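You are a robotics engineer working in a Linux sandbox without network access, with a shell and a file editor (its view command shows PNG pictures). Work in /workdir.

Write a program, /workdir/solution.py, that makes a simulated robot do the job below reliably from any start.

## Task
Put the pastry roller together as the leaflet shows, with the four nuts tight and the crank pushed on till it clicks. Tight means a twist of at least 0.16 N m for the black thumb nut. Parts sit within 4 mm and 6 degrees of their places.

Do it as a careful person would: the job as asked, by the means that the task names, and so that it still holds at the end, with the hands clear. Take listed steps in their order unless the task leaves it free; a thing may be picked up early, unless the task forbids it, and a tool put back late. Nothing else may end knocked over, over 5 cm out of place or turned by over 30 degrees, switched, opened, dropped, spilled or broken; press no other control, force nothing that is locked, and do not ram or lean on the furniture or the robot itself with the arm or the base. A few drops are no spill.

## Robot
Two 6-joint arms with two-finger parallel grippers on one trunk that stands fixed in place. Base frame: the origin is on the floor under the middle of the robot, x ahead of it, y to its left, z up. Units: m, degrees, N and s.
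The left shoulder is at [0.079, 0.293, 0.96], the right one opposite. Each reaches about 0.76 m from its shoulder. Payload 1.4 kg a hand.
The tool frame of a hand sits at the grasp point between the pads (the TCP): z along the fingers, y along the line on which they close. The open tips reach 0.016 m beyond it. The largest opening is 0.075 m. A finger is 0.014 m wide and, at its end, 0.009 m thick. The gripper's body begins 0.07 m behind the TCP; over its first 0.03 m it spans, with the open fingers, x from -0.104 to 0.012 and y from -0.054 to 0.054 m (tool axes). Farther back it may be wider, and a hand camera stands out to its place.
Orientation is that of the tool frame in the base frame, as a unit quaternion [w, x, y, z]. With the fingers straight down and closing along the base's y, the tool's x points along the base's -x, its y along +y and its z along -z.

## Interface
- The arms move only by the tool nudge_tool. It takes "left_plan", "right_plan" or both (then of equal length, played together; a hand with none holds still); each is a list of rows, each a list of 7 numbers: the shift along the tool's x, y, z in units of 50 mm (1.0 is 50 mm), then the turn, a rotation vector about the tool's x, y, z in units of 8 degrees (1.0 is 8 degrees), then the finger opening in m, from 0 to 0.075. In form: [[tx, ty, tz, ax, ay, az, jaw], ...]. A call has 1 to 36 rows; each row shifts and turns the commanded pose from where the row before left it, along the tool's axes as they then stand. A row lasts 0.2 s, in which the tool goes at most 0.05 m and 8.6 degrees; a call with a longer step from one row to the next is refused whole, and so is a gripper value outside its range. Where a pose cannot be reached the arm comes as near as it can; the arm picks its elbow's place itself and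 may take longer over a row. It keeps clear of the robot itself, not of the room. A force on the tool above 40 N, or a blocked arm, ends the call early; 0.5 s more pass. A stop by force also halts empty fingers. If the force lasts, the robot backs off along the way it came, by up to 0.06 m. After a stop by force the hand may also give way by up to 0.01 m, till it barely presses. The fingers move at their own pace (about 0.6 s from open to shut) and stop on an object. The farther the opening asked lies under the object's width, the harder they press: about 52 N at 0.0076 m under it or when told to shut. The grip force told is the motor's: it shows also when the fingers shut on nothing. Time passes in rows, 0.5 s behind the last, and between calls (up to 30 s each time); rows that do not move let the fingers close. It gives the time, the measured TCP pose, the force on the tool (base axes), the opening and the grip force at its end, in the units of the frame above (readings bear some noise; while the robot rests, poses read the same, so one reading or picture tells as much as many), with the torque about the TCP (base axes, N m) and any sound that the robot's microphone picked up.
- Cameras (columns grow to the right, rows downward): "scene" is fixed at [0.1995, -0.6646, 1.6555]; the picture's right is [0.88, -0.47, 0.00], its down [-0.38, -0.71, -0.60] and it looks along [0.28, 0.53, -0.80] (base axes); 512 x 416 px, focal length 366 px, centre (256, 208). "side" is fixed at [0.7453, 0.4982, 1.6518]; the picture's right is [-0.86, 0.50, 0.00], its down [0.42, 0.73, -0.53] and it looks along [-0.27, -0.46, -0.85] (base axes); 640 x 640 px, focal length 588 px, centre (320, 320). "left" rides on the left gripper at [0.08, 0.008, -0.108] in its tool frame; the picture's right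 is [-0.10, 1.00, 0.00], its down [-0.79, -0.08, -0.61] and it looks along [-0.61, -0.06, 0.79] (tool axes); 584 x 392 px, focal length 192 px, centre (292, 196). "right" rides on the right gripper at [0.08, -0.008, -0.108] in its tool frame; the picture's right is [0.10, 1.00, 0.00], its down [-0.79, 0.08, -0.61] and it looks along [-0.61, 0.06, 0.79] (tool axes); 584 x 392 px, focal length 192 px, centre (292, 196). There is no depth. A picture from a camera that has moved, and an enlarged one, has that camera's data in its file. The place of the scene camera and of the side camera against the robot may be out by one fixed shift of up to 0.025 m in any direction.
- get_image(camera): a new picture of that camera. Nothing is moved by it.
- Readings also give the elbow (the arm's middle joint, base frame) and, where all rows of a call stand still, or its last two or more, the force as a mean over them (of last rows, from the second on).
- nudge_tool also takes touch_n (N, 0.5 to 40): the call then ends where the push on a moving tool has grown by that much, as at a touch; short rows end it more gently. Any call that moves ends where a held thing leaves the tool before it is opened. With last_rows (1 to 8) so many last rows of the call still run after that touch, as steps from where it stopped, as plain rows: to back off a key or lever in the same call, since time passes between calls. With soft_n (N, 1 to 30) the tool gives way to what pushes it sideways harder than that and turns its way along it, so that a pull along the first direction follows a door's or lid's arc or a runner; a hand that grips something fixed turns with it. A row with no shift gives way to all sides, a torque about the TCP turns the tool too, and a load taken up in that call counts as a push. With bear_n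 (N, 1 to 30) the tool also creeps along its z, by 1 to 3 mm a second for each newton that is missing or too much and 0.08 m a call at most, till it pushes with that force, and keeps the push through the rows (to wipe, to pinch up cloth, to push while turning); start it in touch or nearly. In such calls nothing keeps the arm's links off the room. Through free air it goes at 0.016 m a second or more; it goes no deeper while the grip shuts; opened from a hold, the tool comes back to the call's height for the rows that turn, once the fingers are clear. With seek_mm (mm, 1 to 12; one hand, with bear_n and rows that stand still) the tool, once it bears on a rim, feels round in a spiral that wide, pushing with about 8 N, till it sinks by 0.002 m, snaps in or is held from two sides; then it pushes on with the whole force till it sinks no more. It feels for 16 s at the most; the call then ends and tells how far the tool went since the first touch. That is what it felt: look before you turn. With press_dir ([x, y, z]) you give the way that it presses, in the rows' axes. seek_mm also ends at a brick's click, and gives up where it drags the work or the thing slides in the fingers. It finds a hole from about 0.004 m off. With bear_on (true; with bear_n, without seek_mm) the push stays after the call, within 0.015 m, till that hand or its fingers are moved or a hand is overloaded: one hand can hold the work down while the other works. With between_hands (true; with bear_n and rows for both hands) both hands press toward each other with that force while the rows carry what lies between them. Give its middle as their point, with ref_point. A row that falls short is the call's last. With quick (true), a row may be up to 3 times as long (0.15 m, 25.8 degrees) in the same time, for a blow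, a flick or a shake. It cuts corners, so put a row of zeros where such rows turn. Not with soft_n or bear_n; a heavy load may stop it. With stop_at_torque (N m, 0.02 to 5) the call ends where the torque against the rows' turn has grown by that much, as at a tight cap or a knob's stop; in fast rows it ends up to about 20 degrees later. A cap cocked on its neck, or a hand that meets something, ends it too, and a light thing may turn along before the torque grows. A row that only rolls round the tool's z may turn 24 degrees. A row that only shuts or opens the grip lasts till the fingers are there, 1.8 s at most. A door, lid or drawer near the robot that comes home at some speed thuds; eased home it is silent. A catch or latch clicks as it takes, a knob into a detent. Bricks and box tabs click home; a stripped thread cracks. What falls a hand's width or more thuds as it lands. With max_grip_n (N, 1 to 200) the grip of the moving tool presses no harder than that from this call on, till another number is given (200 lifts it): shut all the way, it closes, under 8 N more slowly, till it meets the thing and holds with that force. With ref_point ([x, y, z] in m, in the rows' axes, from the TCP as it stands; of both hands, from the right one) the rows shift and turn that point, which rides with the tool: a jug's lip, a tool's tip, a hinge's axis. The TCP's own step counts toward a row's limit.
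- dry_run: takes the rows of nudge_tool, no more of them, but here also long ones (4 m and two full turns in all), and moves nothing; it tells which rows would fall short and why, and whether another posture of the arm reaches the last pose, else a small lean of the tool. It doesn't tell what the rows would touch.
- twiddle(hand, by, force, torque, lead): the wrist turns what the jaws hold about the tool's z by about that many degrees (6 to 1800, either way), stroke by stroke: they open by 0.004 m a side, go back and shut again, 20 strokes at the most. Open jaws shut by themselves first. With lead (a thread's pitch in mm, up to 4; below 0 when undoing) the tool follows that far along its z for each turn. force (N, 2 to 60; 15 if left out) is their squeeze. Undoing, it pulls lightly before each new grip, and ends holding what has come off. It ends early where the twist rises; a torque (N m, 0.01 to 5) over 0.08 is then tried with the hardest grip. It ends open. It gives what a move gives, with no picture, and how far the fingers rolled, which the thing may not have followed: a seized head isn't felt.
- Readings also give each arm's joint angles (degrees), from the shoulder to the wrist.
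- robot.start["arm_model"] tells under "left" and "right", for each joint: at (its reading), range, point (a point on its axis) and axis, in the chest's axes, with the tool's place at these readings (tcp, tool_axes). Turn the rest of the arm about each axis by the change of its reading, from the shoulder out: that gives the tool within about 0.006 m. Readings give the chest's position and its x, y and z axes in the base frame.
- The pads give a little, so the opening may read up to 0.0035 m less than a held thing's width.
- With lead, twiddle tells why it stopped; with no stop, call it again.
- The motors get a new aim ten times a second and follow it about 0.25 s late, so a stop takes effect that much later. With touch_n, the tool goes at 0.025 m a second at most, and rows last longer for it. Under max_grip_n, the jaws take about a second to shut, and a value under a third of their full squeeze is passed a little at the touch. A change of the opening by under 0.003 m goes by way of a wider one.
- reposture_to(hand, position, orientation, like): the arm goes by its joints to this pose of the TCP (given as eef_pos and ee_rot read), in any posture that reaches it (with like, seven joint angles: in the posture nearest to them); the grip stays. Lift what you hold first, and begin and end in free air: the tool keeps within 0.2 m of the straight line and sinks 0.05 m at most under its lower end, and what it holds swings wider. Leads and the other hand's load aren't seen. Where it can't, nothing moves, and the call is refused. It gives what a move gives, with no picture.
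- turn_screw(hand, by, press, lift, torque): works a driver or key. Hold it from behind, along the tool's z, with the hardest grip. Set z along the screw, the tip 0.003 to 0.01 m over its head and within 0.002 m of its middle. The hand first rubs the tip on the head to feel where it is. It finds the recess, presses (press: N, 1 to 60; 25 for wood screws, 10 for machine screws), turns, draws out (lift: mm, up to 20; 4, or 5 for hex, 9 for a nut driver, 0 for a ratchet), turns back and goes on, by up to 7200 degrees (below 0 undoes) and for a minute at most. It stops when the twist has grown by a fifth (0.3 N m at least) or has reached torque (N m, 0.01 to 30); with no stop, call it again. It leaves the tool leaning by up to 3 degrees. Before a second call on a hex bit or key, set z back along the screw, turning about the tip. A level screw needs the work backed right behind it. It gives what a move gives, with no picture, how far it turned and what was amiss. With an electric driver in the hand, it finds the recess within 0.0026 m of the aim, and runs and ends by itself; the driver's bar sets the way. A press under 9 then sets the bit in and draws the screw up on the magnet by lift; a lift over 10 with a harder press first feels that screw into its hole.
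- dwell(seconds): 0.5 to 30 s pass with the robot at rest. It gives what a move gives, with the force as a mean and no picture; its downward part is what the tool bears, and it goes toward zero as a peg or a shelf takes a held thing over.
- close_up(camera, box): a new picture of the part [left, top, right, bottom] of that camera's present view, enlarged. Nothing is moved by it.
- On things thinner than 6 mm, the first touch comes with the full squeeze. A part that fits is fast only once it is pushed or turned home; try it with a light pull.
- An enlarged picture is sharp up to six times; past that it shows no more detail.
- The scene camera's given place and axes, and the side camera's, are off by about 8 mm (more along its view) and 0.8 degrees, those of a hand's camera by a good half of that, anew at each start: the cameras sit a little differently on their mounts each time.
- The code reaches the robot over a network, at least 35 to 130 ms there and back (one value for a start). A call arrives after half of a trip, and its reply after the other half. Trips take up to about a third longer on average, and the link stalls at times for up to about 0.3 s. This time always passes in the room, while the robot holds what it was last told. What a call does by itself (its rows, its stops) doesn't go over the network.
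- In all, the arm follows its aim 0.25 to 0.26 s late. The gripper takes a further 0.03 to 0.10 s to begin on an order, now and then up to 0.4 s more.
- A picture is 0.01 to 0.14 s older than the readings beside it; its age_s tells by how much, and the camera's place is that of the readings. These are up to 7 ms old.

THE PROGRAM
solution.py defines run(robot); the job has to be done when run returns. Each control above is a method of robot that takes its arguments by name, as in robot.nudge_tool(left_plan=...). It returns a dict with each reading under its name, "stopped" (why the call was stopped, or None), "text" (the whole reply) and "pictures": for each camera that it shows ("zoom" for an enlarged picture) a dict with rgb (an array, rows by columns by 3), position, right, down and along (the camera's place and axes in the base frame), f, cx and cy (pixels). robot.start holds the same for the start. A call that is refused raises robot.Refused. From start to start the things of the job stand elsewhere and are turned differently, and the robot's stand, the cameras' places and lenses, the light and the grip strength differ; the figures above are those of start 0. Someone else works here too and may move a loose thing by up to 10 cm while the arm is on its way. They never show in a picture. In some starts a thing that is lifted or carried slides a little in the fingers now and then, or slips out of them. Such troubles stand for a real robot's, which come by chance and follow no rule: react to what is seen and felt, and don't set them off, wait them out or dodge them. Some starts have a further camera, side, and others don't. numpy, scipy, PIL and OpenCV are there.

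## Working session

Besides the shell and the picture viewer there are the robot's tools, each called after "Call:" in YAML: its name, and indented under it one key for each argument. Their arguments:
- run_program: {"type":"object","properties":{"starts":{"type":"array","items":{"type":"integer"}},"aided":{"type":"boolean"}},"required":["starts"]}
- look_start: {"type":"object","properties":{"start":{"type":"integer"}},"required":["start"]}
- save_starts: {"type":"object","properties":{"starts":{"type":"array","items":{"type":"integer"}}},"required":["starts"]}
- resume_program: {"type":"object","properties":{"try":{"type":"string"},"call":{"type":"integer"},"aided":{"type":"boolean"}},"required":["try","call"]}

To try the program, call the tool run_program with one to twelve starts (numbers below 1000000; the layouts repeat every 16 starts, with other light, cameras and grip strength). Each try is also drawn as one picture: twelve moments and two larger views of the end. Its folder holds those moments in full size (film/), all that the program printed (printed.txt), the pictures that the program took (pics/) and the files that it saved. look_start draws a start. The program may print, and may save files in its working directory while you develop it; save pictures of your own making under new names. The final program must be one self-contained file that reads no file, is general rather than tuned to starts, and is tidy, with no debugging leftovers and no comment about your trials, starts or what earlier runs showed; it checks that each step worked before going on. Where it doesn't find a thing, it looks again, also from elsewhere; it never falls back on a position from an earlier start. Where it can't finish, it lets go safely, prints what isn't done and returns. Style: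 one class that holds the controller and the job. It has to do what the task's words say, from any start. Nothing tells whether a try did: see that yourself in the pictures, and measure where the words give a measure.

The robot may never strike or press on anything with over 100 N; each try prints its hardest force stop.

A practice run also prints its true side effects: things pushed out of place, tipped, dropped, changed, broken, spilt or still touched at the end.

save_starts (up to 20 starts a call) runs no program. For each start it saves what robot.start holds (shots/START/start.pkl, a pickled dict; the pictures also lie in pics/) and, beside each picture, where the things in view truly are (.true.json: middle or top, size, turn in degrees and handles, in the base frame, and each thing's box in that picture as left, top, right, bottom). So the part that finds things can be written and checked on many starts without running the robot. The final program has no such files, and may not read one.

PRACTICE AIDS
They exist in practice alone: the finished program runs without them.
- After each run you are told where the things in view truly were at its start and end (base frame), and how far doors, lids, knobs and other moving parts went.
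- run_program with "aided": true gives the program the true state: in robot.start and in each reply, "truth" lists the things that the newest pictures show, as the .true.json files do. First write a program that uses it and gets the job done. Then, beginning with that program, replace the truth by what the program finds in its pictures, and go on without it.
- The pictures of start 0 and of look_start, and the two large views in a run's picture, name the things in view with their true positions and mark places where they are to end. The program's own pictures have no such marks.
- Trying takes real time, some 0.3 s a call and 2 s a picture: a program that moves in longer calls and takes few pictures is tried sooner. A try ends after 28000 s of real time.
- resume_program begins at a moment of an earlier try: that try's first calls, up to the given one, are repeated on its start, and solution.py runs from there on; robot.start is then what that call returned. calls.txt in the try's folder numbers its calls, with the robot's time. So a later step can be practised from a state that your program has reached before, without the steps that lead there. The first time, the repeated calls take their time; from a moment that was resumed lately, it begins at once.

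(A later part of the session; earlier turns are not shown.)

Call:
run_program:
  starts: [17,18,19,20,21,22,23,25,28,29,30,31]
  aided: true

```text
start 17: the program ran to its end; ended at 85 s after 58 calls; force stops 0; side effects: none; picture: runs/009_start17/film.png
truly, at the start (base frame, m): pastry roller base middle [0.43, -0.05, 0.812], turned -90.0 degrees; riser block middle [0.472, 0.502, 0.76], turned -33.0 degrees; riser block middle [0.45, 0.338, 0.764], turned 81.0 degrees; lower bearing middle [0.397, 0.077, 0.75], turned -92.0 degrees; lower bearing middle [0.336, 0.349, 0.754], turned 121.0 degrees; middle bearing middle [0.582, 0.224, 0.764], turned -15.0 degrees; middle bearing middle [0.489, 0.237, 0.764], turned 119.0 degrees; bearing cap middle [0.605, 0.463, 0.75], turned 46.0 degrees; bearing cap middle [0.662, 0.172, 0.75], turned 11.0 degrees; long drive roller middle [0.325, -0.379, 0.767], turned -177.0 degrees; short top roller middle [0.399, -0.366, 0.767], turned -177.0 degrees; feed table middle [0.51, -0.242, 0.789], turned -114.0 degrees; flour pan middle [0.627, 0.003, 0.753], turned 5.0 degrees; black thumb nut middle [0.416, 0.199, 0.753], turned -127.0 degrees; black thumb nut middle [0.384, 0.433, 0.749], turned -32.0 degrees; black thumb nut middle [0.297, 0.453, 0.749], turned -90.0 degrees
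truly, at the end (base frame, m): pastry roller base middle [0.43, -0.05, 0.812], turned -90.0 degrees; riser block middle [0.472, 0.502, 0.76], turned -33.0 degrees; riser block middle [0.45, 0.338, 0.764], turned 81.0 degrees; lower bearing middle [0.397, 0.077, 0.75], turned -92.0 degrees; lower bearing middle [0.336, 0.349, 0.754], turned 121.0 degrees; middle bearing middle [0.582, 0.224, 0.764], turned -15.0 degrees; middle bearing middle [0.489, 0.237, 0.764], turned 119.0 degrees; bearing cap middle [0.605, 0.463, 0.75], turned 46.0 degrees; bearing cap middle [0.662, 0.172, 0.75], turned 11.0 degrees; long drive roller middle [0.325, -0.379, 0.767], turned -177.0 degrees; short top roller middle [0.399, -0.366, 0.767], turned -177.0 degrees; feed table middle [0.51, -0.242, 0.789], turned -114.0 degrees; flour pan middle [0.627, 0.003, 0.753], turned 5.0 degrees; black thumb nut middle [0.416, 0.199, 0.753], turned -127.0 degrees; black thumb nut middle [0.384, 0.433, 0.749], turned -32.0 degrees; black thumb nut middle [0.297, 0.453, 0.749], turned -90.0 degrees
cpu 9.497881367000002

start 18: the program ran to its end; ended at 81 s after 57 calls; force stops 0; side effects: none; picture: runs/009_start18/film.png
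truly, at the start (base frame, m): pastry roller base middle [0.425, -0.124, 0.812], turned -76.0 degrees; riser block middle [0.348, 0.301, 0.764], turned -172.0 degrees; riser block middle [0.45, 0.438, 0.76], turned 98.0 degrees; lower bearing middle [0.5, 0.191, 0.754], turned 117.0 degrees; lower bearing middle [0.44, 0.245, 0.754], turned -90.0 degrees; middle bearing middle [0.435, 0.044, 0.76], turned -98.0 degrees; middle bearing middle [0.629, 0.359, 0.76], turned 72.0 degrees; bearing cap middle [0.611, -0.061, 0.75], turned -157.0 degrees; bearing cap middle [0.561, 0.031, 0.75], turned 88.0 degrees; long drive roller middle [0.336, -0.417, 0.767], turned 180.0 degrees; short top roller middle [0.411, -0.408, 0.767], turned 180.0 degrees; feed table middle [0.596, -0.36, 0.789], turned 149.0 degrees; flour pan middle [0.49, -0.355, 0.757], turned -90.0 degrees; black thumb nut middle [0.574, 0.251, 0.753], turned 53.0 degrees; black thumb nut middle [0.353, 0.184, 0.753], turned -81.0 degrees; black thumb nut middle [0.285, 0.041, 0.749], turned 14.0 degrees
truly, at the end (base frame, m): pastry roller base middle [0.425, -0.124, 0.812], turned -76.0 degrees; riser block middle [0.348, 0.301, 0.764], turned -172.0 degrees; riser block middle [0.45, 0.438, 0.76], turned 98.0 degrees; lower bearing middle [0.5, 0.191, 0.754], turned 117.0 degrees; lower bearing middle [0.44, 0.245, 0.754], turned -90.0 degrees; middle bearing middle [0.435, 0.044, 0.76], turned -98.0 degrees; middle bearing middle [0.629, 0.359, 0.76], turned 72.0 degrees; bearing cap middle [0.611, -0.061, 0.75], turned -157.0 degrees; bearing cap middle [0.561, 0.031, 0.75], turned 88.0 degrees; long drive roller middle [0.336, -0.417, 0.767], turned 180.0 degrees; short top roller middle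 [0.411, -0.408, 0.767], turned 180.0 degrees; feed table middle [0.596, -0.36, 0.789], turned 149.0 degrees; flour pan middle [0.49, -0.355, 0.757], turned -90.0 degrees; black thumb nut middle [0.574, 0.251, 0.753], turned 53.0 degrees; black thumb nut middle [0.353, 0.184, 0.753], turned -81.0 degrees; black thumb nut middle [0.285, 0.041, 0.749], turned 14.0 degrees
cpu 9.377614299

start 19: the program ran to its end; ended at 79 s after 58 calls; force stops 0; side effects: none; picture: runs/009_start19/film.png
truly, at the start (base frame, m): pastry roller base middle [0.352, -0.164, 0.812], turned -93.0 degrees; riser block middle [0.397, 0.264, 0.764], turned 96.0 degrees; riser block middle [0.387, 0.063, 0.764], turned -94.0 degrees; lower bearing middle [0.349, 0.167, 0.754], turned 174.0 degrees; lower bearing middle [0.507, 0.365, 0.75], turned 137.0 degrees; middle bearing middle [0.597, -0.067, 0.76], turned -24.0 degrees; middle bearing middle [0.414, 0.167, 0.764], turned 99.0 degrees; bearing cap middle [0.493, 0.12, 0.754], turned 160.0 degrees; bearing cap middle [0.548, -0.218, 0.75], turned 175.0 degrees; long drive roller middle [0.286, -0.467, 0.767], turned 180.0 degrees; short top roller middle [0.361, -0.458, 0.767], turned 180.0 degrees; feed table middle [0.554, -0.425, 0.789], turned 2.0 degrees; flour pan middle [0.44, -0.405, 0.757], turned -90.0 degrees; black thumb nut middle [0.488, 0.261, 0.753], turned -9.0 degrees; black thumb nut middle [0.266, 0.201, 0.753], turned 145.0 degrees; black thumb nut middle [0.625, 0.1, 0.749], turned 77.0 degrees
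truly, at the end (base frame, m): pastry roller base middle [0.352, -0.164, 0.812], turned -93.0 degrees; riser block middle [0.397, 0.264, 0.764], turned 96.0 degrees; riser block middle [0.387, 0.063, 0.764], turned -94.0 degrees; lower bearing middle [0.349, 0.167, 0.754], turned 174.0 degrees; lower bearing middle [0.507, 0.365, 0.75], turned 137.0 degrees; middle bearing middle [0.597, -0.067, 0.76], turned -24.0 degrees; middle bearing middle [0.414, 0.167, 0.764], turned 99.0 degrees; bearing cap middle [0.493, 0.12, 0.754], turned 160.0 degrees; bearing cap middle [0.548, -0.218, 0.75], turned 175.0 degrees; long drive roller middle [0.286, -0.467, 0.767], turned 180.0 degrees; short top roller middle [0.361, -0.458, 0.767], turned 180.0 degrees; feed table middle [0.554, -0.425, 0.789], turned 2.0 degrees; flour pan middle [0.44, -0.405, 0.757], turned -90.0 degrees; black thumb nut middle [0.488, 0.261, 0.753], turned -9.0 degrees; black thumb nut middle [0.266, 0.201, 0.753], turned 145.0 degrees; black thumb nut middle [0.625, 0.1, 0.749], turned 77.0 degrees
cpu 10.113792001

start 20: the program ran to its end; ended at 85 s after 57 calls; force stops 0; side effects: none; picture: runs/009_start20/film.png
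truly, at the start (base frame, m): pastry roller base middle [0.404, -0.11, 0.812], turned -92.0 degrees; riser block middle [0.497, 0.315, 0.764], turned -85.0 degrees; riser block middle [0.44, 0.125, 0.764], turned -90.0 degrees; lower bearing middle [0.378, 0.027, 0.75], turned 79.0 degrees; lower bearing middle [0.416, 0.245, 0.754], turned -94.0 degrees; middle bearing middle [0.552, 0.245, 0.764], turned -90.0 degrees; middle bearing middle [0.29, 0.424, 0.76], turned -157.0 degrees; bearing cap middle [0.668, 0.08, 0.75], turned 11.0 degrees; bearing cap middle [0.522, 0.179, 0.754], turned -10.0 degrees; long drive roller middle [0.336, -0.417, 0.767], turned 180.0 degrees; short top roller middle [0.411, -0.408, 0.767], turned 180.0 degrees; feed table middle [0.606, -0.049, 0.787], turned -77.0 degrees; flour pan middle [0.543, -0.367, 0.757], turned 43.0 degrees; black thumb nut middle [0.593, 0.393, 0.749], turned -167.0 degrees; black thumb nut middle [0.388, 0.204, 0.753], turned 6.0 degrees; black thumb nut middle [0.392, 0.301, 0.753], turned -128.0 degrees
truly, at the end (base frame, m): pastry roller base middle [0.404, -0.11, 0.812], turned -92.0 degrees; riser block middle [0.497, 0.315, 0.764], turned -85.0 degrees; riser block middle [0.44, 0.125, 0.764], turned -90.0 degrees; lower bearing middle [0.378, 0.027, 0.75], turned 79.0 degrees; lower bearing middle [0.416, 0.245, 0.754], turned -94.0 degrees; middle bearing middle [0.552, 0.245, 0.764], turned -90.0 degrees; middle bearing middle [0.29, 0.424, 0.76], turned -157.0 degrees; bearing cap middle [0.668, 0.08, 0.75], turned 11.0 degrees; bearing cap middle [0.522, 0.179, 0.754], turned -10.0 degrees; long drive roller middle [0.336, -0.417, 0.767], turned 180.0 degrees; short top roller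 middle [0.411, -0.408, 0.767], turned 180.0 degrees; feed table middle [0.606, -0.049, 0.787], turned -77.0 degrees; flour pan middle [0.543, -0.367, 0.757], turned 43.0 degrees; black thumb nut middle [0.593, 0.393, 0.749], turned -167.0 degrees; black thumb nut middle [0.388, 0.204, 0.753], turned 6.0 degrees; black thumb nut middle [0.392, 0.301, 0.753], turned -128.0 degrees
cpu 10.760543227000001

start 21: the program ran to its end; ended at 85 s after 58 calls; force stops 0; side effects: none; picture: runs/009_start21/film.png
truly, at the start (base frame, m): pastry roller base middle [0.438, -0.162, 0.812], turned -91.0 degrees; riser block middle [0.479, 0.245, 0.764], turned -90.0 degrees; riser block middle [0.682, 0.016, 0.76], turned 171.0 degrees; lower bearing middle [0.611, -0.037, 0.75], turned -144.0 degrees; lower bearing middle [0.44, 0.195, 0.754], turned -90.0 degrees; middle bearing middle [0.377, 0.365, 0.76], turned 6.0 degrees; middle bearing middle [0.48, 0.372, 0.76], turned -72.0 degrees; bearing cap middle [0.43, 0.117, 0.754], turned 126.0 degrees; bearing cap middle [0.526, 0.097, 0.754], turned 108.0 degrees; long drive roller middle [0.346, -0.472, 0.767], turned -177.0 degrees; short top roller middle [0.421, -0.459, 0.767], turned -177.0 degrees; feed table middle [0.582, -0.397, 0.791], turned -87.0 degrees; flour pan middle [0.636, -0.185, 0.753], turned 70.0 degrees; black thumb nut middle [0.62, 0.333, 0.749], turned -75.0 degrees; black thumb nut middle [0.285, -0.045, 0.749], turned 89.0 degrees; black thumb nut middle [0.573, 0.218, 0.753], turned -129.0 degrees
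truly, at the end (base frame, m): pastry roller base middle [0.438, -0.162, 0.812], turned -91.0 degrees; riser block middle [0.479, 0.245, 0.764], turned -90.0 degrees; riser block middle [0.682, 0.016, 0.76], turned 171.0 degrees; lower bearing middle [0.611, -0.037, 0.75], turned -144.0 degrees; lower bearing middle [0.44, 0.195, 0.754], turned -90.0 degrees; middle bearing middle [0.377, 0.365, 0.76], turned 6.0 degrees; middle bearing middle [0.48, 0.372, 0.76], turned -72.0 degrees; bearing cap middle [0.43, 0.117, 0.754], turned 126.0 degrees; bearing cap middle [0.526, 0.097, 0.754], turned 108.0 degrees; long drive roller middle [0.346, -0.472, 0.767], turned -177.0 degrees; short top roller middle [0.421, -0.459, 0.767], turned -177.0 degrees; feed table middle [0.582, -0.397, 0.791], turned -87.0 degrees; flour pan middle [0.636, -0.185, 0.753], turned 70.0 degrees; black thumb nut middle [0.62, 0.333, 0.749], turned -75.0 degrees; black thumb nut middle [0.285, -0.045, 0.749], turned 89.0 degrees; black thumb nut middle [0.573, 0.218, 0.753], turned -129.0 degrees
cpu 10.838125198999998

start 22: the program ran to its end; ended at 78 s after 57 calls; force stops 0; side effects: none; picture: runs/009_start22/film.png
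truly, at the start (base frame, m): pastry roller base middle [0.439, -0.108, 0.812], turned -86.0 degrees; riser block middle [0.397, 0.407, 0.76], turned -105.0 degrees; riser block middle [0.602, 0.434, 0.76], turned -67.0 degrees; lower bearing middle [0.444, 0.19, 0.754], turned -4.0 degrees; lower bearing middle [0.451, 0.044, 0.75], turned -117.0 degrees; middle bearing middle [0.707, 0.125, 0.76], turned 3.0 degrees; middle bearing middle [0.514, 0.236, 0.764], turned -98.0 degrees; bearing cap middle [0.524, 0.124, 0.754], turned 177.0 degrees; bearing cap middle [0.627, 0.006, 0.75], turned 13.0 degrees; long drive roller middle [0.386, -0.417, 0.767], turned 180.0 degrees; short top roller middle [0.461, -0.408, 0.767], turned 180.0 degrees; feed table middle [0.609, -0.334, 0.791], turned 178.0 degrees; flour pan middle [0.634, -0.202, 0.753], turned 54.0 degrees; black thumb nut middle [0.568, 0.289, 0.753], turned 9.0 degrees; black thumb nut middle [0.646, 0.172, 0.753], turned 150.0 degrees; black thumb nut middle [0.589, 0.184, 0.753], turned 68.0 degrees
truly, at the end (base frame, m): pastry roller base middle [0.439, -0.108, 0.812], turned -86.0 degrees; riser block middle [0.397, 0.407, 0.76], turned -105.0 degrees; riser block middle [0.602, 0.434, 0.76], turned -67.0 degrees; lower bearing middle [0.444, 0.19, 0.754], turned -4.0 degrees; lower bearing middle [0.451, 0.044, 0.75], turned -117.0 degrees; middle bearing middle [0.707, 0.125, 0.76], turned 3.0 degrees; middle bearing middle [0.514, 0.236, 0.764], turned -98.0 degrees; bearing cap middle [0.524, 0.124, 0.754], turned 177.0 degrees; bearing cap middle [0.627, 0.006, 0.75], turned 13.0 degrees; long drive roller middle [0.386, -0.417, 0.767], turned 180.0 degrees; short top roller middle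 [0.461, -0.408, 0.767], turned 180.0 degrees; feed table middle [0.609, -0.334, 0.791], turned 178.0 degrees; flour pan middle [0.634, -0.202, 0.753], turned 54.0 degrees; black thumb nut middle [0.568, 0.289, 0.753], turned 9.0 degrees; black thumb nut middle [0.646, 0.172, 0.753], turned 150.0 degrees; black thumb nut middle [0.589, 0.184, 0.753], turned 68.0 degrees
cpu 8.773357298

start 23: the program ran to its end; ended at 78 s after 58 calls; force stops 0; side effects: none; picture: runs/009_start23/film.png
truly, at the start (base frame, m): pastry roller base middle [0.333, -0.149, 0.812], turned -83.0 degrees; riser block middle [0.435, 0.037, 0.76], turned -162.0 degrees; riser block middle [0.506, -0.11, 0.76], turned 179.0 degrees; lower bearing middle [0.353, 0.158, 0.754], turned 14.0 degrees; lower bearing middle [0.315, 0.299, 0.754], turned -128.0 degrees; middle bearing middle [0.536, 0.344, 0.76], turned 174.0 degrees; middle bearing middle [0.451, 0.154, 0.764], turned -151.0 degrees; bearing cap middle [0.271, 0.015, 0.75], turned -135.0 degrees; bearing cap middle [0.516, -0.002, 0.75], turned -72.0 degrees; long drive roller middle [0.236, -0.417, 0.767], turned 180.0 degrees; short top roller middle [0.311, -0.408, 0.767], turned 180.0 degrees; feed table middle [0.536, -0.225, 0.787], turned 128.0 degrees; flour pan middle [0.39, -0.355, 0.757], turned -90.0 degrees; black thumb nut middle [0.345, 0.417, 0.749], turned 177.0 degrees; black thumb nut middle [0.363, 0.02, 0.749], turned 154.0 degrees; black thumb nut middle [0.456, 0.253, 0.753], turned 69.0 degrees
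truly, at the end (base frame, m): pastry roller base middle [0.333, -0.149, 0.812], turned -83.0 degrees; riser block middle [0.435, 0.037, 0.76], turned -162.0 degrees; riser block middle [0.506, -0.11, 0.76], turned 179.0 degrees; lower bearing middle [0.353, 0.158, 0.754], turned 14.0 degrees; lower bearing middle [0.315, 0.299, 0.754], turned -128.0 degrees; middle bearing middle [0.536, 0.344, 0.76], turned 174.0 degrees; middle bearing middle [0.451, 0.154, 0.764], turned -151.0 degrees; bearing cap middle [0.271, 0.015, 0.75], turned -135.0 degrees; bearing cap middle [0.516, -0.002, 0.75], turned -72.0 degrees; long drive roller middle [0.236, -0.417, 0.767], turned 180.0 degrees; short top roller middle [0.311, -0.408, 0.767], turned 180.0 degrees; feed table middle [0.536, -0.225, 0.787], turned 128.0 degrees; flour pan middle [0.39, -0.355, 0.757], turned -90.0 degrees; black thumb nut middle [0.345, 0.417, 0.749], turned 177.0 degrees; black thumb nut middle [0.363, 0.02, 0.749], turned 154.0 degrees; black thumb nut middle [0.456, 0.253, 0.753], turned 69.0 degrees
cpu 9.726508836999999

start 25: the program ran to its end; ended at 80 s after 58 calls; force stops 0; side effects: none; picture: runs/009_start25/film.png
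truly, at the start (base frame, m): pastry roller base middle [0.363, -0.249, 0.812], turned 93.0 degrees; riser block middle [0.309, 0.235, 0.764], turned 89.0 degrees; riser block middle [0.361, 0.025, 0.764], turned 134.0 degrees; lower bearing middle [0.34, 0.085, 0.754], turned -90.0 degrees; lower bearing middle [0.286, 0.15, 0.754], turned 117.0 degrees; middle bearing middle [0.362, -0.075, 0.76], turned -137.0 degrees; middle bearing middle [0.229, 0.321, 0.76], turned 156.0 degrees; bearing cap middle [0.472, 0.087, 0.754], turned -25.0 degrees; bearing cap middle [0.554, -0.115, 0.75], turned 179.0 degrees; long drive roller middle [0.236, -0.517, 0.767], turned 180.0 degrees; short top roller middle [0.311, -0.508, 0.767], turned 180.0 degrees; feed table middle [0.44, -0.422, 0.791], turned -11.0 degrees; flour pan middle [0.544, -0.307, 0.753], turned 78.0 degrees; black thumb nut middle [0.274, 0.005, 0.753], turned -102.0 degrees; black thumb nut middle [0.196, -0.198, 0.749], turned -149.0 degrees; black thumb nut middle [0.461, 0.21, 0.753], turned -135.0 degrees
truly, at the end (base frame, m): pastry roller base middle [0.363, -0.249, 0.812], turned 93.0 degrees; riser block middle [0.309, 0.235, 0.764], turned 89.0 degrees; riser block middle [0.361, 0.025, 0.764], turned 134.0 degrees; lower bearing middle [0.34, 0.085, 0.754], turned -90.0 degrees; lower bearing middle [0.286, 0.15, 0.754], turned 117.0 degrees; middle bearing middle [0.362, -0.075, 0.76], turned -137.0 degrees; middle bearing middle [0.229, 0.321, 0.76], turned 156.0 degrees; bearing cap middle [0.472, 0.087, 0.754], turned -25.0 degrees; bearing cap middle [0.554, -0.115, 0.75], turned 179.0 degrees; long drive roller middle [0.236, -0.517, 0.767], turned 180.0 degrees; short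 top roller middle [0.311, -0.508, 0.767], turned 180.0 degrees; feed table middle [0.44, -0.422, 0.791], turned -11.0 degrees; flour pan middle [0.544, -0.307, 0.753], turned 78.0 degrees; black thumb nut middle [0.274, 0.005, 0.753], turned -102.0 degrees; black thumb nut middle [0.196, -0.198, 0.749], turned -149.0 degrees; black thumb nut middle [0.461, 0.21, 0.753], turned -135.0 degrees
cpu 9.750629413

start 28: the program ran to its end; ended at 84 s after 58 calls; force stops 0; side effects: none; picture: runs/009_start28/film.png
truly, at the start (base frame, m): pastry roller base middle [0.314, -0.067, 0.812], turned 80.0 degrees; riser block middle [0.341, 0.169, 0.764], turned 53.0 degrees; riser block middle [0.235, 0.353, 0.764], turned -105.0 degrees; lower bearing middle [0.34, 0.235, 0.754], turned -90.0 degrees; lower bearing middle [0.206, 0.097, 0.75], turned -121.0 degrees; middle bearing middle [0.246, 0.163, 0.764], turned 73.0 degrees; middle bearing middle [0.308, 0.493, 0.76], turned -109.0 degrees; bearing cap middle [0.454, 0.384, 0.754], turned -89.0 degrees; bearing cap middle [0.541, -0.02, 0.75], turned 15.0 degrees; long drive roller middle [0.236, -0.367, 0.767], turned 180.0 degrees; short top roller middle [0.311, -0.358, 0.767], turned 180.0 degrees; feed table middle [0.508, -0.275, 0.789], turned 3.0 degrees; flour pan middle [0.39, -0.305, 0.757], turned -90.0 degrees; black thumb nut middle [0.435, 0.337, 0.753], turned -102.0 degrees; black thumb nut middle [0.282, 0.292, 0.753], turned -168.0 degrees; black thumb nut middle [0.224, 0.423, 0.749], turned 77.0 degrees
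truly, at the end (base frame, m): pastry roller base middle [0.314, -0.067, 0.812], turned 80.0 degrees; riser block middle [0.341, 0.169, 0.764], turned 53.0 degrees; riser block middle [0.235, 0.353, 0.764], turned -105.0 degrees; lower bearing middle [0.34, 0.235, 0.754], turned -90.0 degrees; lower bearing middle [0.206, 0.097, 0.75], turned -121.0 degrees; middle bearing middle [0.246, 0.163, 0.764], turned 73.0 degrees; middle bearing middle [0.308, 0.493, 0.76], turned -109.0 degrees; bearing cap middle [0.454, 0.384, 0.754], turned -89.0 degrees; bearing cap middle [0.541, -0.02, 0.75], turned 15.0 degrees; long drive roller middle [0.236, -0.367, 0.767], turned 180.0 degrees; short top roller middle [0.311, -0.358, 0.767], turned 180.0 degrees; feed table middle [0.508, -0.275, 0.789], turned 3.0 degrees; flour pan middle [0.39, -0.305, 0.757], turned -90.0 degrees; black thumb nut middle [0.435, 0.337, 0.753], turned -102.0 degrees; black thumb nut middle [0.282, 0.292, 0.753], turned -168.0 degrees; black thumb nut middle [0.224, 0.423, 0.749], turned 77.0 degrees
cpu 10.22645192

start 29: the program ran to its end; ended at 82 s after 58 calls; force stops 0; side effects: none; picture: runs/009_start29/film.png
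truly, at the start (base frame, m): pastry roller base middle [0.417, -0.18, 0.812], turned 28.0 degrees; riser block middle [0.391, 0.168, 0.764], turned 124.0 degrees; riser block middle [0.564, 0.33, 0.76], turned 9.0 degrees; lower bearing middle [0.396, 0.047, 0.754], turned -141.0 degrees; lower bearing middle [0.292, 0.11, 0.754], turned 14.0 degrees; middle bearing middle [0.492, 0.108, 0.764], turned 173.0 degrees; middle bearing middle [0.502, 0.205, 0.764], turned -90.0 degrees; bearing cap middle [0.61, -0.224, 0.75], turned 168.0 degrees; bearing cap middle [0.599, -0.025, 0.75], turned -175.0 degrees; long drive roller middle [0.274, -0.524, 0.767], turned -179.0 degrees; short top roller middle [0.349, -0.513, 0.767], turned -179.0 degrees; feed table middle [0.552, -0.4, 0.789], turned 28.0 degrees; flour pan middle [0.427, -0.458, 0.757], turned -89.0 degrees; black thumb nut middle [0.351, 0.302, 0.749], turned 10.0 degrees; black thumb nut middle [0.233, -0.142, 0.749], turned -140.0 degrees; black thumb nut middle [0.26, 0.291, 0.749], turned -103.0 degrees
truly, at the end (base frame, m): pastry roller base middle [0.417, -0.18, 0.812], turned 28.0 degrees; riser block middle [0.391, 0.168, 0.764], turned 124.0 degrees; riser block middle [0.564, 0.33, 0.76], turned 9.0 degrees; lower bearing middle [0.396, 0.047, 0.754], turned -141.0 degrees; lower bearing middle [0.292, 0.11, 0.754], turned 14.0 degrees; middle bearing middle [0.492, 0.108, 0.764], turned 173.0 degrees; middle bearing middle [0.502, 0.205, 0.764], turned -90.0 degrees; bearing cap middle [0.61, -0.224, 0.75], turned 168.0 degrees; bearing cap middle [0.599, -0.025, 0.75], turned -175.0 degrees; long drive roller middle [0.274, -0.524, 0.767], turned -179.0 degrees; short top roller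 middle [0.349, -0.513, 0.767], turned -179.0 degrees; feed table middle [0.552, -0.4, 0.789], turned 28.0 degrees; flour pan middle [0.427, -0.458, 0.757], turned -89.0 degrees; black thumb nut middle [0.351, 0.302, 0.749], turned 10.0 degrees; black thumb nut middle [0.233, -0.142, 0.749], turned -140.0 degrees; black thumb nut middle [0.26, 0.291, 0.749], turned -103.0 degrees
cpu 9.23383315

start 30: the program ran to its end; ended at 77 s after 58 calls; force stops 0; side effects: none; picture: runs/009_start30/film.png
truly, at the start (base frame, m): pastry roller base middle [0.368, -0.198, 0.812], turned -87.0 degrees; riser block middle [0.287, 0.239, 0.764], turned -6.0 degrees; riser block middle [0.526, 0.076, 0.764], turned -95.0 degrees; lower bearing middle [0.39, 0.135, 0.754], turned -90.0 degrees; lower bearing middle [0.487, 0.242, 0.754], turned 80.0 degrees; middle bearing middle [0.511, 0.149, 0.764], turned -4.0 degrees; middle bearing middle [0.256, 0.341, 0.76], turned -83.0 degrees; bearing cap middle [0.601, 0.17, 0.75], turned 178.0 degrees; bearing cap middle [0.588, -0.003, 0.75], turned 121.0 degrees; long drive roller middle [0.284, -0.467, 0.767], turned -179.0 degrees; short top roller middle [0.359, -0.456, 0.767], turned -179.0 degrees; feed table middle [0.595, -0.181, 0.787], turned -66.0 degrees; flour pan middle [0.494, -0.397, 0.757], turned -125.0 degrees; black thumb nut middle [0.313, 0.396, 0.749], turned 179.0 degrees; black thumb nut middle [0.497, 0.332, 0.749], turned 11.0 degrees; black thumb nut middle [0.307, 0.008, 0.749], turned -88.0 degrees
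truly, at the end (base frame, m): pastry roller base middle [0.368, -0.198, 0.812], turned -87.0 degrees; riser block middle [0.287, 0.239, 0.764], turned -6.0 degrees; riser block middle [0.526, 0.076, 0.764], turned -95.0 degrees; lower bearing middle [0.39, 0.135, 0.754], turned -90.0 degrees; lower bearing middle [0.487, 0.242, 0.754], turned 80.0 degrees; middle bearing middle [0.511, 0.149, 0.764], turned -4.0 degrees; middle bearing middle [0.256, 0.341, 0.76], turned -83.0 degrees; bearing cap middle [0.601, 0.17, 0.75], turned 178.0 degrees; bearing cap middle [0.588, -0.003, 0.75], turned 121.0 degrees; long drive roller middle [0.284, -0.467, 0.767], turned -179.0 degrees; short top roller middle [0.359, -0.456, 0.767], turned -179.0 degrees; feed table middle [0.595, -0.181, 0.787], turned -66.0 degrees; flour pan middle [0.494, -0.397, 0.757], turned -125.0 degrees; black thumb nut middle [0.313, 0.396, 0.749], turned 179.0 degrees; black thumb nut middle [0.497, 0.332, 0.749], turned 11.0 degrees; black thumb nut middle [0.307, 0.008, 0.749], turned -88.0 degrees
cpu 8.648648848999999

start 31: the program ran to its end; ended at 82 s after 58 calls; force stops 0; side effects: none; picture: runs/009_start31/film.png
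truly, at the start (base frame, m): pastry roller base middle [0.4, -0.237, 0.812], turned 175.0 degrees; riser block middle [0.318, 0.3, 0.76], turned 167.0 degrees; riser block middle [0.485, 0.024, 0.764], turned 110.0 degrees; lower bearing middle [0.517, 0.154, 0.754], turned 70.0 degrees; lower bearing middle [0.699, 0.072, 0.75], turned 177.0 degrees; middle bearing middle [0.64, 0.222, 0.76], turned -147.0 degrees; middle bearing middle [0.537, 0.21, 0.764], turned -90.0 degrees; bearing cap middle [0.607, -0.122, 0.75], turned 3.0 degrees; bearing cap middle [0.563, 0.044, 0.754], turned 2.0 degrees; long drive roller middle [0.343, -0.514, 0.767], turned 179.0 degrees; short top roller middle [0.418, -0.505, 0.767], turned 179.0 degrees; feed table middle [0.547, -0.447, 0.791], turned 128.0 degrees; flour pan middle [0.651, -0.242, 0.753], turned -61.0 degrees; black thumb nut middle [0.395, -0.073, 0.749], turned -33.0 degrees; black thumb nut middle [0.33, 0.05, 0.753], turned -93.0 degrees; black thumb nut middle [0.335, 0.136, 0.753], turned -95.0 degrees
truly, at the end (base frame, m): pastry roller base middle [0.4, -0.237, 0.812], turned 175.0 degrees; riser block middle [0.318, 0.3, 0.76], turned 167.0 degrees; riser block middle [0.485, 0.024, 0.764], turned 110.0 degrees; lower bearing middle [0.517, 0.154, 0.754], turned 70.0 degrees; lower bearing middle [0.699, 0.072, 0.75], turned 177.0 degrees; middle bearing middle [0.64, 0.222, 0.76], turned -147.0 degrees; middle bearing middle [0.537, 0.21, 0.764], turned -90.0 degrees; bearing cap middle [0.607, -0.122, 0.75], turned 3.0 degrees; bearing cap middle [0.563, 0.044, 0.754], turned 2.0 degrees; long drive roller middle [0.343, -0.514, 0.767], turned 179.0 degrees; short top roller middle [0.418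, -0.505, 0.767], turned 179.0 degrees; feed table middle [0.547, -0.447, 0.791], turned 128.0 degrees; flour pan middle [0.651, -0.242, 0.753], turned -61.0 degrees; black thumb nut middle [0.395, -0.073, 0.749], turned -33.0 degrees; black thumb nut middle [0.33, 0.05, 0.753], turned -93.0 degrees; black thumb nut middle [0.335, 0.136, 0.753], turned -95.0 degrees
cpu 9.994521896
```

```bash
cd /workdir && ls && ls src dev runs && wc -l src/* && cat mk.sh && cat src/a_geo.py
```

```text
__pycache__
dev
mk.sh
mont.py
pics
runs
shots
solution.py
src
start0
v
dev:
core.py
e1.py
e2.py
e3.py
ed.py
f1.py
f2.py
g1.py
g2.py
g3.py
g4.py
g5.py
g6.py
h1.py
h2.py
h3.py
kin0.py
lay.py
lib0.py
off.py
ov1.py
r1.py
showlog.py
t1.py
t2.py
t3.py
t4.py
views.pkl
vis0.py
wrap.py

runs:
002_start3
003_start3
004_start1
004_start12
004_start3
004_start7
005_start3
006_start17
006_start19
006_start20
006_start22
007_start16
007_start24
008_start16
008_start24
008_start26
008_start27
009_start17
009_start18
009_start19
009_start20
009_start21
009_start22
009_start23
009_start25
009_start28
009_start29
009_start30
009_start31

src:
a_geo.py
b_shape.py
c_vis.py
d_ctl.py
  187 src/a_geo.py
  213 src/b_shape.py
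  232 src/c_vis.py
  359 src/d_ctl.py
  991 total
#!/bin/bash
cd /workdir; cat src/*.py > dev/core.py; cat dev/core.py dev/wrap.py "$@" > solution.py; python3 -m py_compile solution.py
"""Puts the pastry roller together.

Every part is a small edge model that is fitted to the hand cameras' pictures.  The machine's
base doubles as the target on which the arms calibrate themselves.  Poses are 4 x 4 matrices in
metres, angles are in degrees, and the drawings of the parts are in millimetres.
"""
from types import SimpleNamespace as Record

import cv2
import numpy as np
from scipy.spatial import ConvexHull
from scipy.spatial.transform import Rotation

MM = 1e-3
X, Y, Z = range(3)
EX, EY, EZ = AXES = np.eye(3)
SIDE = {"left": 1, "right": -1}
norm = np.linalg.norm


# ------------------------------------------------------------------------------------ geometry

def unit(v):
    return v / (norm(v, axis=-1, keepdims=True) + 1e-12)


def shift(x=0.0, y=0.0, z=0.0):
    offset = np.stack(np.broadcast_arrays(x, y, z), -1)
    pose = np.tile(np.eye(4), offset.shape[:-1] + (1, 1))
    pose[..., :3, 3] = offset
    return pose


def turn(axis, degrees):
    angle = np.radians(degrees)
    pose = np.tile(np.eye(4), np.shape(angle) + (1, 1))
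    i, j = (axis + 1) % 3, (axis + 2) % 3
    pose[..., i, i] = pose[..., j, j] = np.cos(angle)
    pose[..., j, i], pose[..., i, j] = np.sin(angle), -np.sin(angle)
    return pose


def inv(pose):
    return np.linalg.inv(pose)


def origin(pose):
    return pose[..., :3, 3]


def act(pose, points):
    return points @ np.swapaxes(pose[..., :3, :3], -1, -2) + pose[..., None, :3, 3]


def twist(x):
    """The pose that belongs to a shift and a rotation vector in degrees."""
    x = np.asarray(x, float)
    pose = shift(x[..., 0], x[..., 1], x[..., 2])
    spin = Rotation.from_rotvec(x[..., 3:].reshape(-1, 3), degrees=True)
    pose[..., :3, :3] = spin.as_matrix().reshape(x.shape[:-1] + (3, 3))
    return pose


def untwist(pose):
    spin = Rotation.from_matrix(pose[..., :3, :3].reshape(-1, 3, 3)).as_rotvec(degrees=True)
    return np.concatenate([origin(pose), spin.reshape(pose.shape[:-2] + (3,))], -1)


def apart(a, b):
    """The distance and the angle between two poses."""
    x = untwist(inv(a) @ b)
    return norm(x[..., :3], axis=-1), norm(x[..., 3:], axis=-1)


def between(a, b, fractions):
    return a @ twist(np.outer(fractions, untwist(inv(a) @ b)))


def heading(pose):
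    return np.degrees(np.arctan2(pose[..., 1, 0], pose[..., 0, 0]))


def around(pose, radius):
    """The square area (x0, x1, y0, y1) around a pose."""
    return (origin(pose)[:2, None] + [-radius, radius]).ravel()


def grid(*axes):
    return [a.ravel() for a in np.meshgrid(*axes, indexing="ij")]


def spread(shifts, turns, pose=np.eye(4)):
    """The covariance of a pose in its own axes, from deviations (mm, degrees) in outer axes."""
    back = np.kron(np.eye(2), pose[:3, :3].T)
    return back @ np.diag(np.r_[np.ones(3) * shifts * MM, np.ones(3) * turns] ** 2) @ back.T


# ---------------------------------------------------------------------------------- kinematics

SHOULDER = {hand: np.array([0.06, 0.3 * side, 0.96]) for hand, side in SIDE.items()}
HIP, UPPER_ARM, FOREARM, WRIST, ELBOW_BEND = 0.02, 0.264, 0.2522, 0.074, 13.76
FLANGE_TO_TCP = shift(0.044, 0, 0.1663)
JOINT_LOW = np.array([-115, -80, 24, -87, -87, -118])
JOINT_HIGH = np.array([115, 116, 170, 87, 87, 118])
JOINT_FRICTION = np.array([0.2, 0.5, 0.35, 0.3, 0.28, 0.3])


def link_pitches(q):
    return np.cumsum(q[..., 1:4], -1) - [0, ELBOW_BEND, 0]


def forward(hand, q):
    """The tool's pose, the elbow and the wrist for the joint angles q."""
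    swing = shift(*SHOULDER[hand]) @ turn(Z, q[..., 0]) @ shift(HIP)
    links = swing[..., None, :, :] @ turn(Y, link_pitches(q))
    lengths = np.array([[UPPER_ARM], [FOREARM], [WRIST]])
    joints = origin(swing)[..., None, :] + np.cumsum(links[..., :3, 2] * lengths, -2)
    flange = links[..., 2, :, :] @ turn(X, q[..., 4]) @ turn(Z, q[..., 5])
    flange[..., :3, 3] = joints[..., 2, :]
    return flange @ FLANGE_TO_TCP, joints[..., 0, :], joints[..., 1, :]


def to_polar(q):
    """Joint angles as swing, the wrist's radius and height, pitch and the last two joints."""
    pitch = link_pitches(q)
    radius = np.sin(np.radians(pitch[..., :2])) @ [UPPER_ARM, FOREARM]
    height = np.cos(np.radians(pitch[..., :2])) @ [UPPER_ARM, FOREARM]
    return np.stack([q[..., 0], radius, height, pitch[..., 2], q[..., 4], q[..., 5]], -1)


def from_polar(p):
    swing, radius, height, pitch, lean, roll = np.moveaxis(p, -1, 0)
    fold = (radius ** 2 + height ** 2 - UPPER_ARM ** 2 - FOREARM ** 2) / (2 * UPPER_ARM * FOREARM)
    fold = np.arccos(np.clip(fold, -1, 1))
    shoulder = np.degrees(np.arctan2(radius, height)
                          - np.arctan2(FOREARM * np.sin(fold), UPPER_ARM + FOREARM * np.cos(fold)))
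    elbow = np.degrees(fold) + ELBOW_BEND
    return np.stack([swing, shoulder, elbow, pitch - shoulder - elbow, lean, roll], -1)


def backward(hand, pose):
    """The joint angles for a pose of the tool; beyond the joints' limits if it is out of reach."""
    flange = pose @ inv(FLANGE_TO_TCP)
    x, y, z = np.moveaxis(origin(flange) - SHOULDER[hand], -1, 0)
    swing = np.degrees(np.arctan2(y, x))
    m = turn(Z, -swing) @ flange
    pitch = np.arctan2(m[..., 0, 2], m[..., 2, 2]) % (2 * np.pi)
    lean = np.arcsin(np.clip(-m[..., 1, 2], -1, 1))
    roll = np.arctan2(m[..., 1, 0], m[..., 1, 1])
    return from_polar(np.stack([swing, np.hypot(x, y) - HIP - WRIST * np.sin(pitch),
                                z - WRIST * np.cos(pitch), *np.degrees([pitch, lean, roll])], -1))


def slack(q):
    """How far the tightest joint is from its limit."""
    return np.minimum(q - JOINT_LOW, JOINT_HIGH - q).min(-1)


def hanging(yaw, pitch=0.0, roll=0.0):
    """A tool that points down, then leans away from its camera's side by the pitch."""
    return turn(Z, yaw) @ turn(Y, 180 - np.asarray(pitch)) @ turn(X, roll)


# An arm's errors: joint offsets, sag of three links, place of its foot, place of its tool.
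ARM_ERRORS = np.r_[0.7, 1.0, 1.5, 2.5, 1.7, 2.2, 0.4, 0.4, 0.4,
                   7 * MM, 4 * MM, 4 * MM, 0.6, 0.8, 0.5, 3 * MM, 3 * MM, 3 * MM, 0.4, 0.4, 0.4]


def joint_errors(q, errors):
    sag = errors[..., 6:9] * np.sin(np.radians(link_pitches(q)))
    return errors[..., :6] + sag @ np.eye(6)[1:4]


def foot_error(hand, errors):
    return shift(*SHOULDER[hand]) @ twist(errors[..., 9:15]) @ shift(*-SHOULDER[hand])


def true_pose(hand, q, errors):
    tool = forward(hand, q + joint_errors(q, errors))[0]
    return foot_error(hand, errors) @ tool @ twist(errors[..., 15:])


def true_joints(hand, pose, errors):
    q = backward(hand, inv(foot_error(hand, errors)) @ pose @ inv(twist(errors[15:])))
    return q - joint_errors(q - errors[:6], errors)
```

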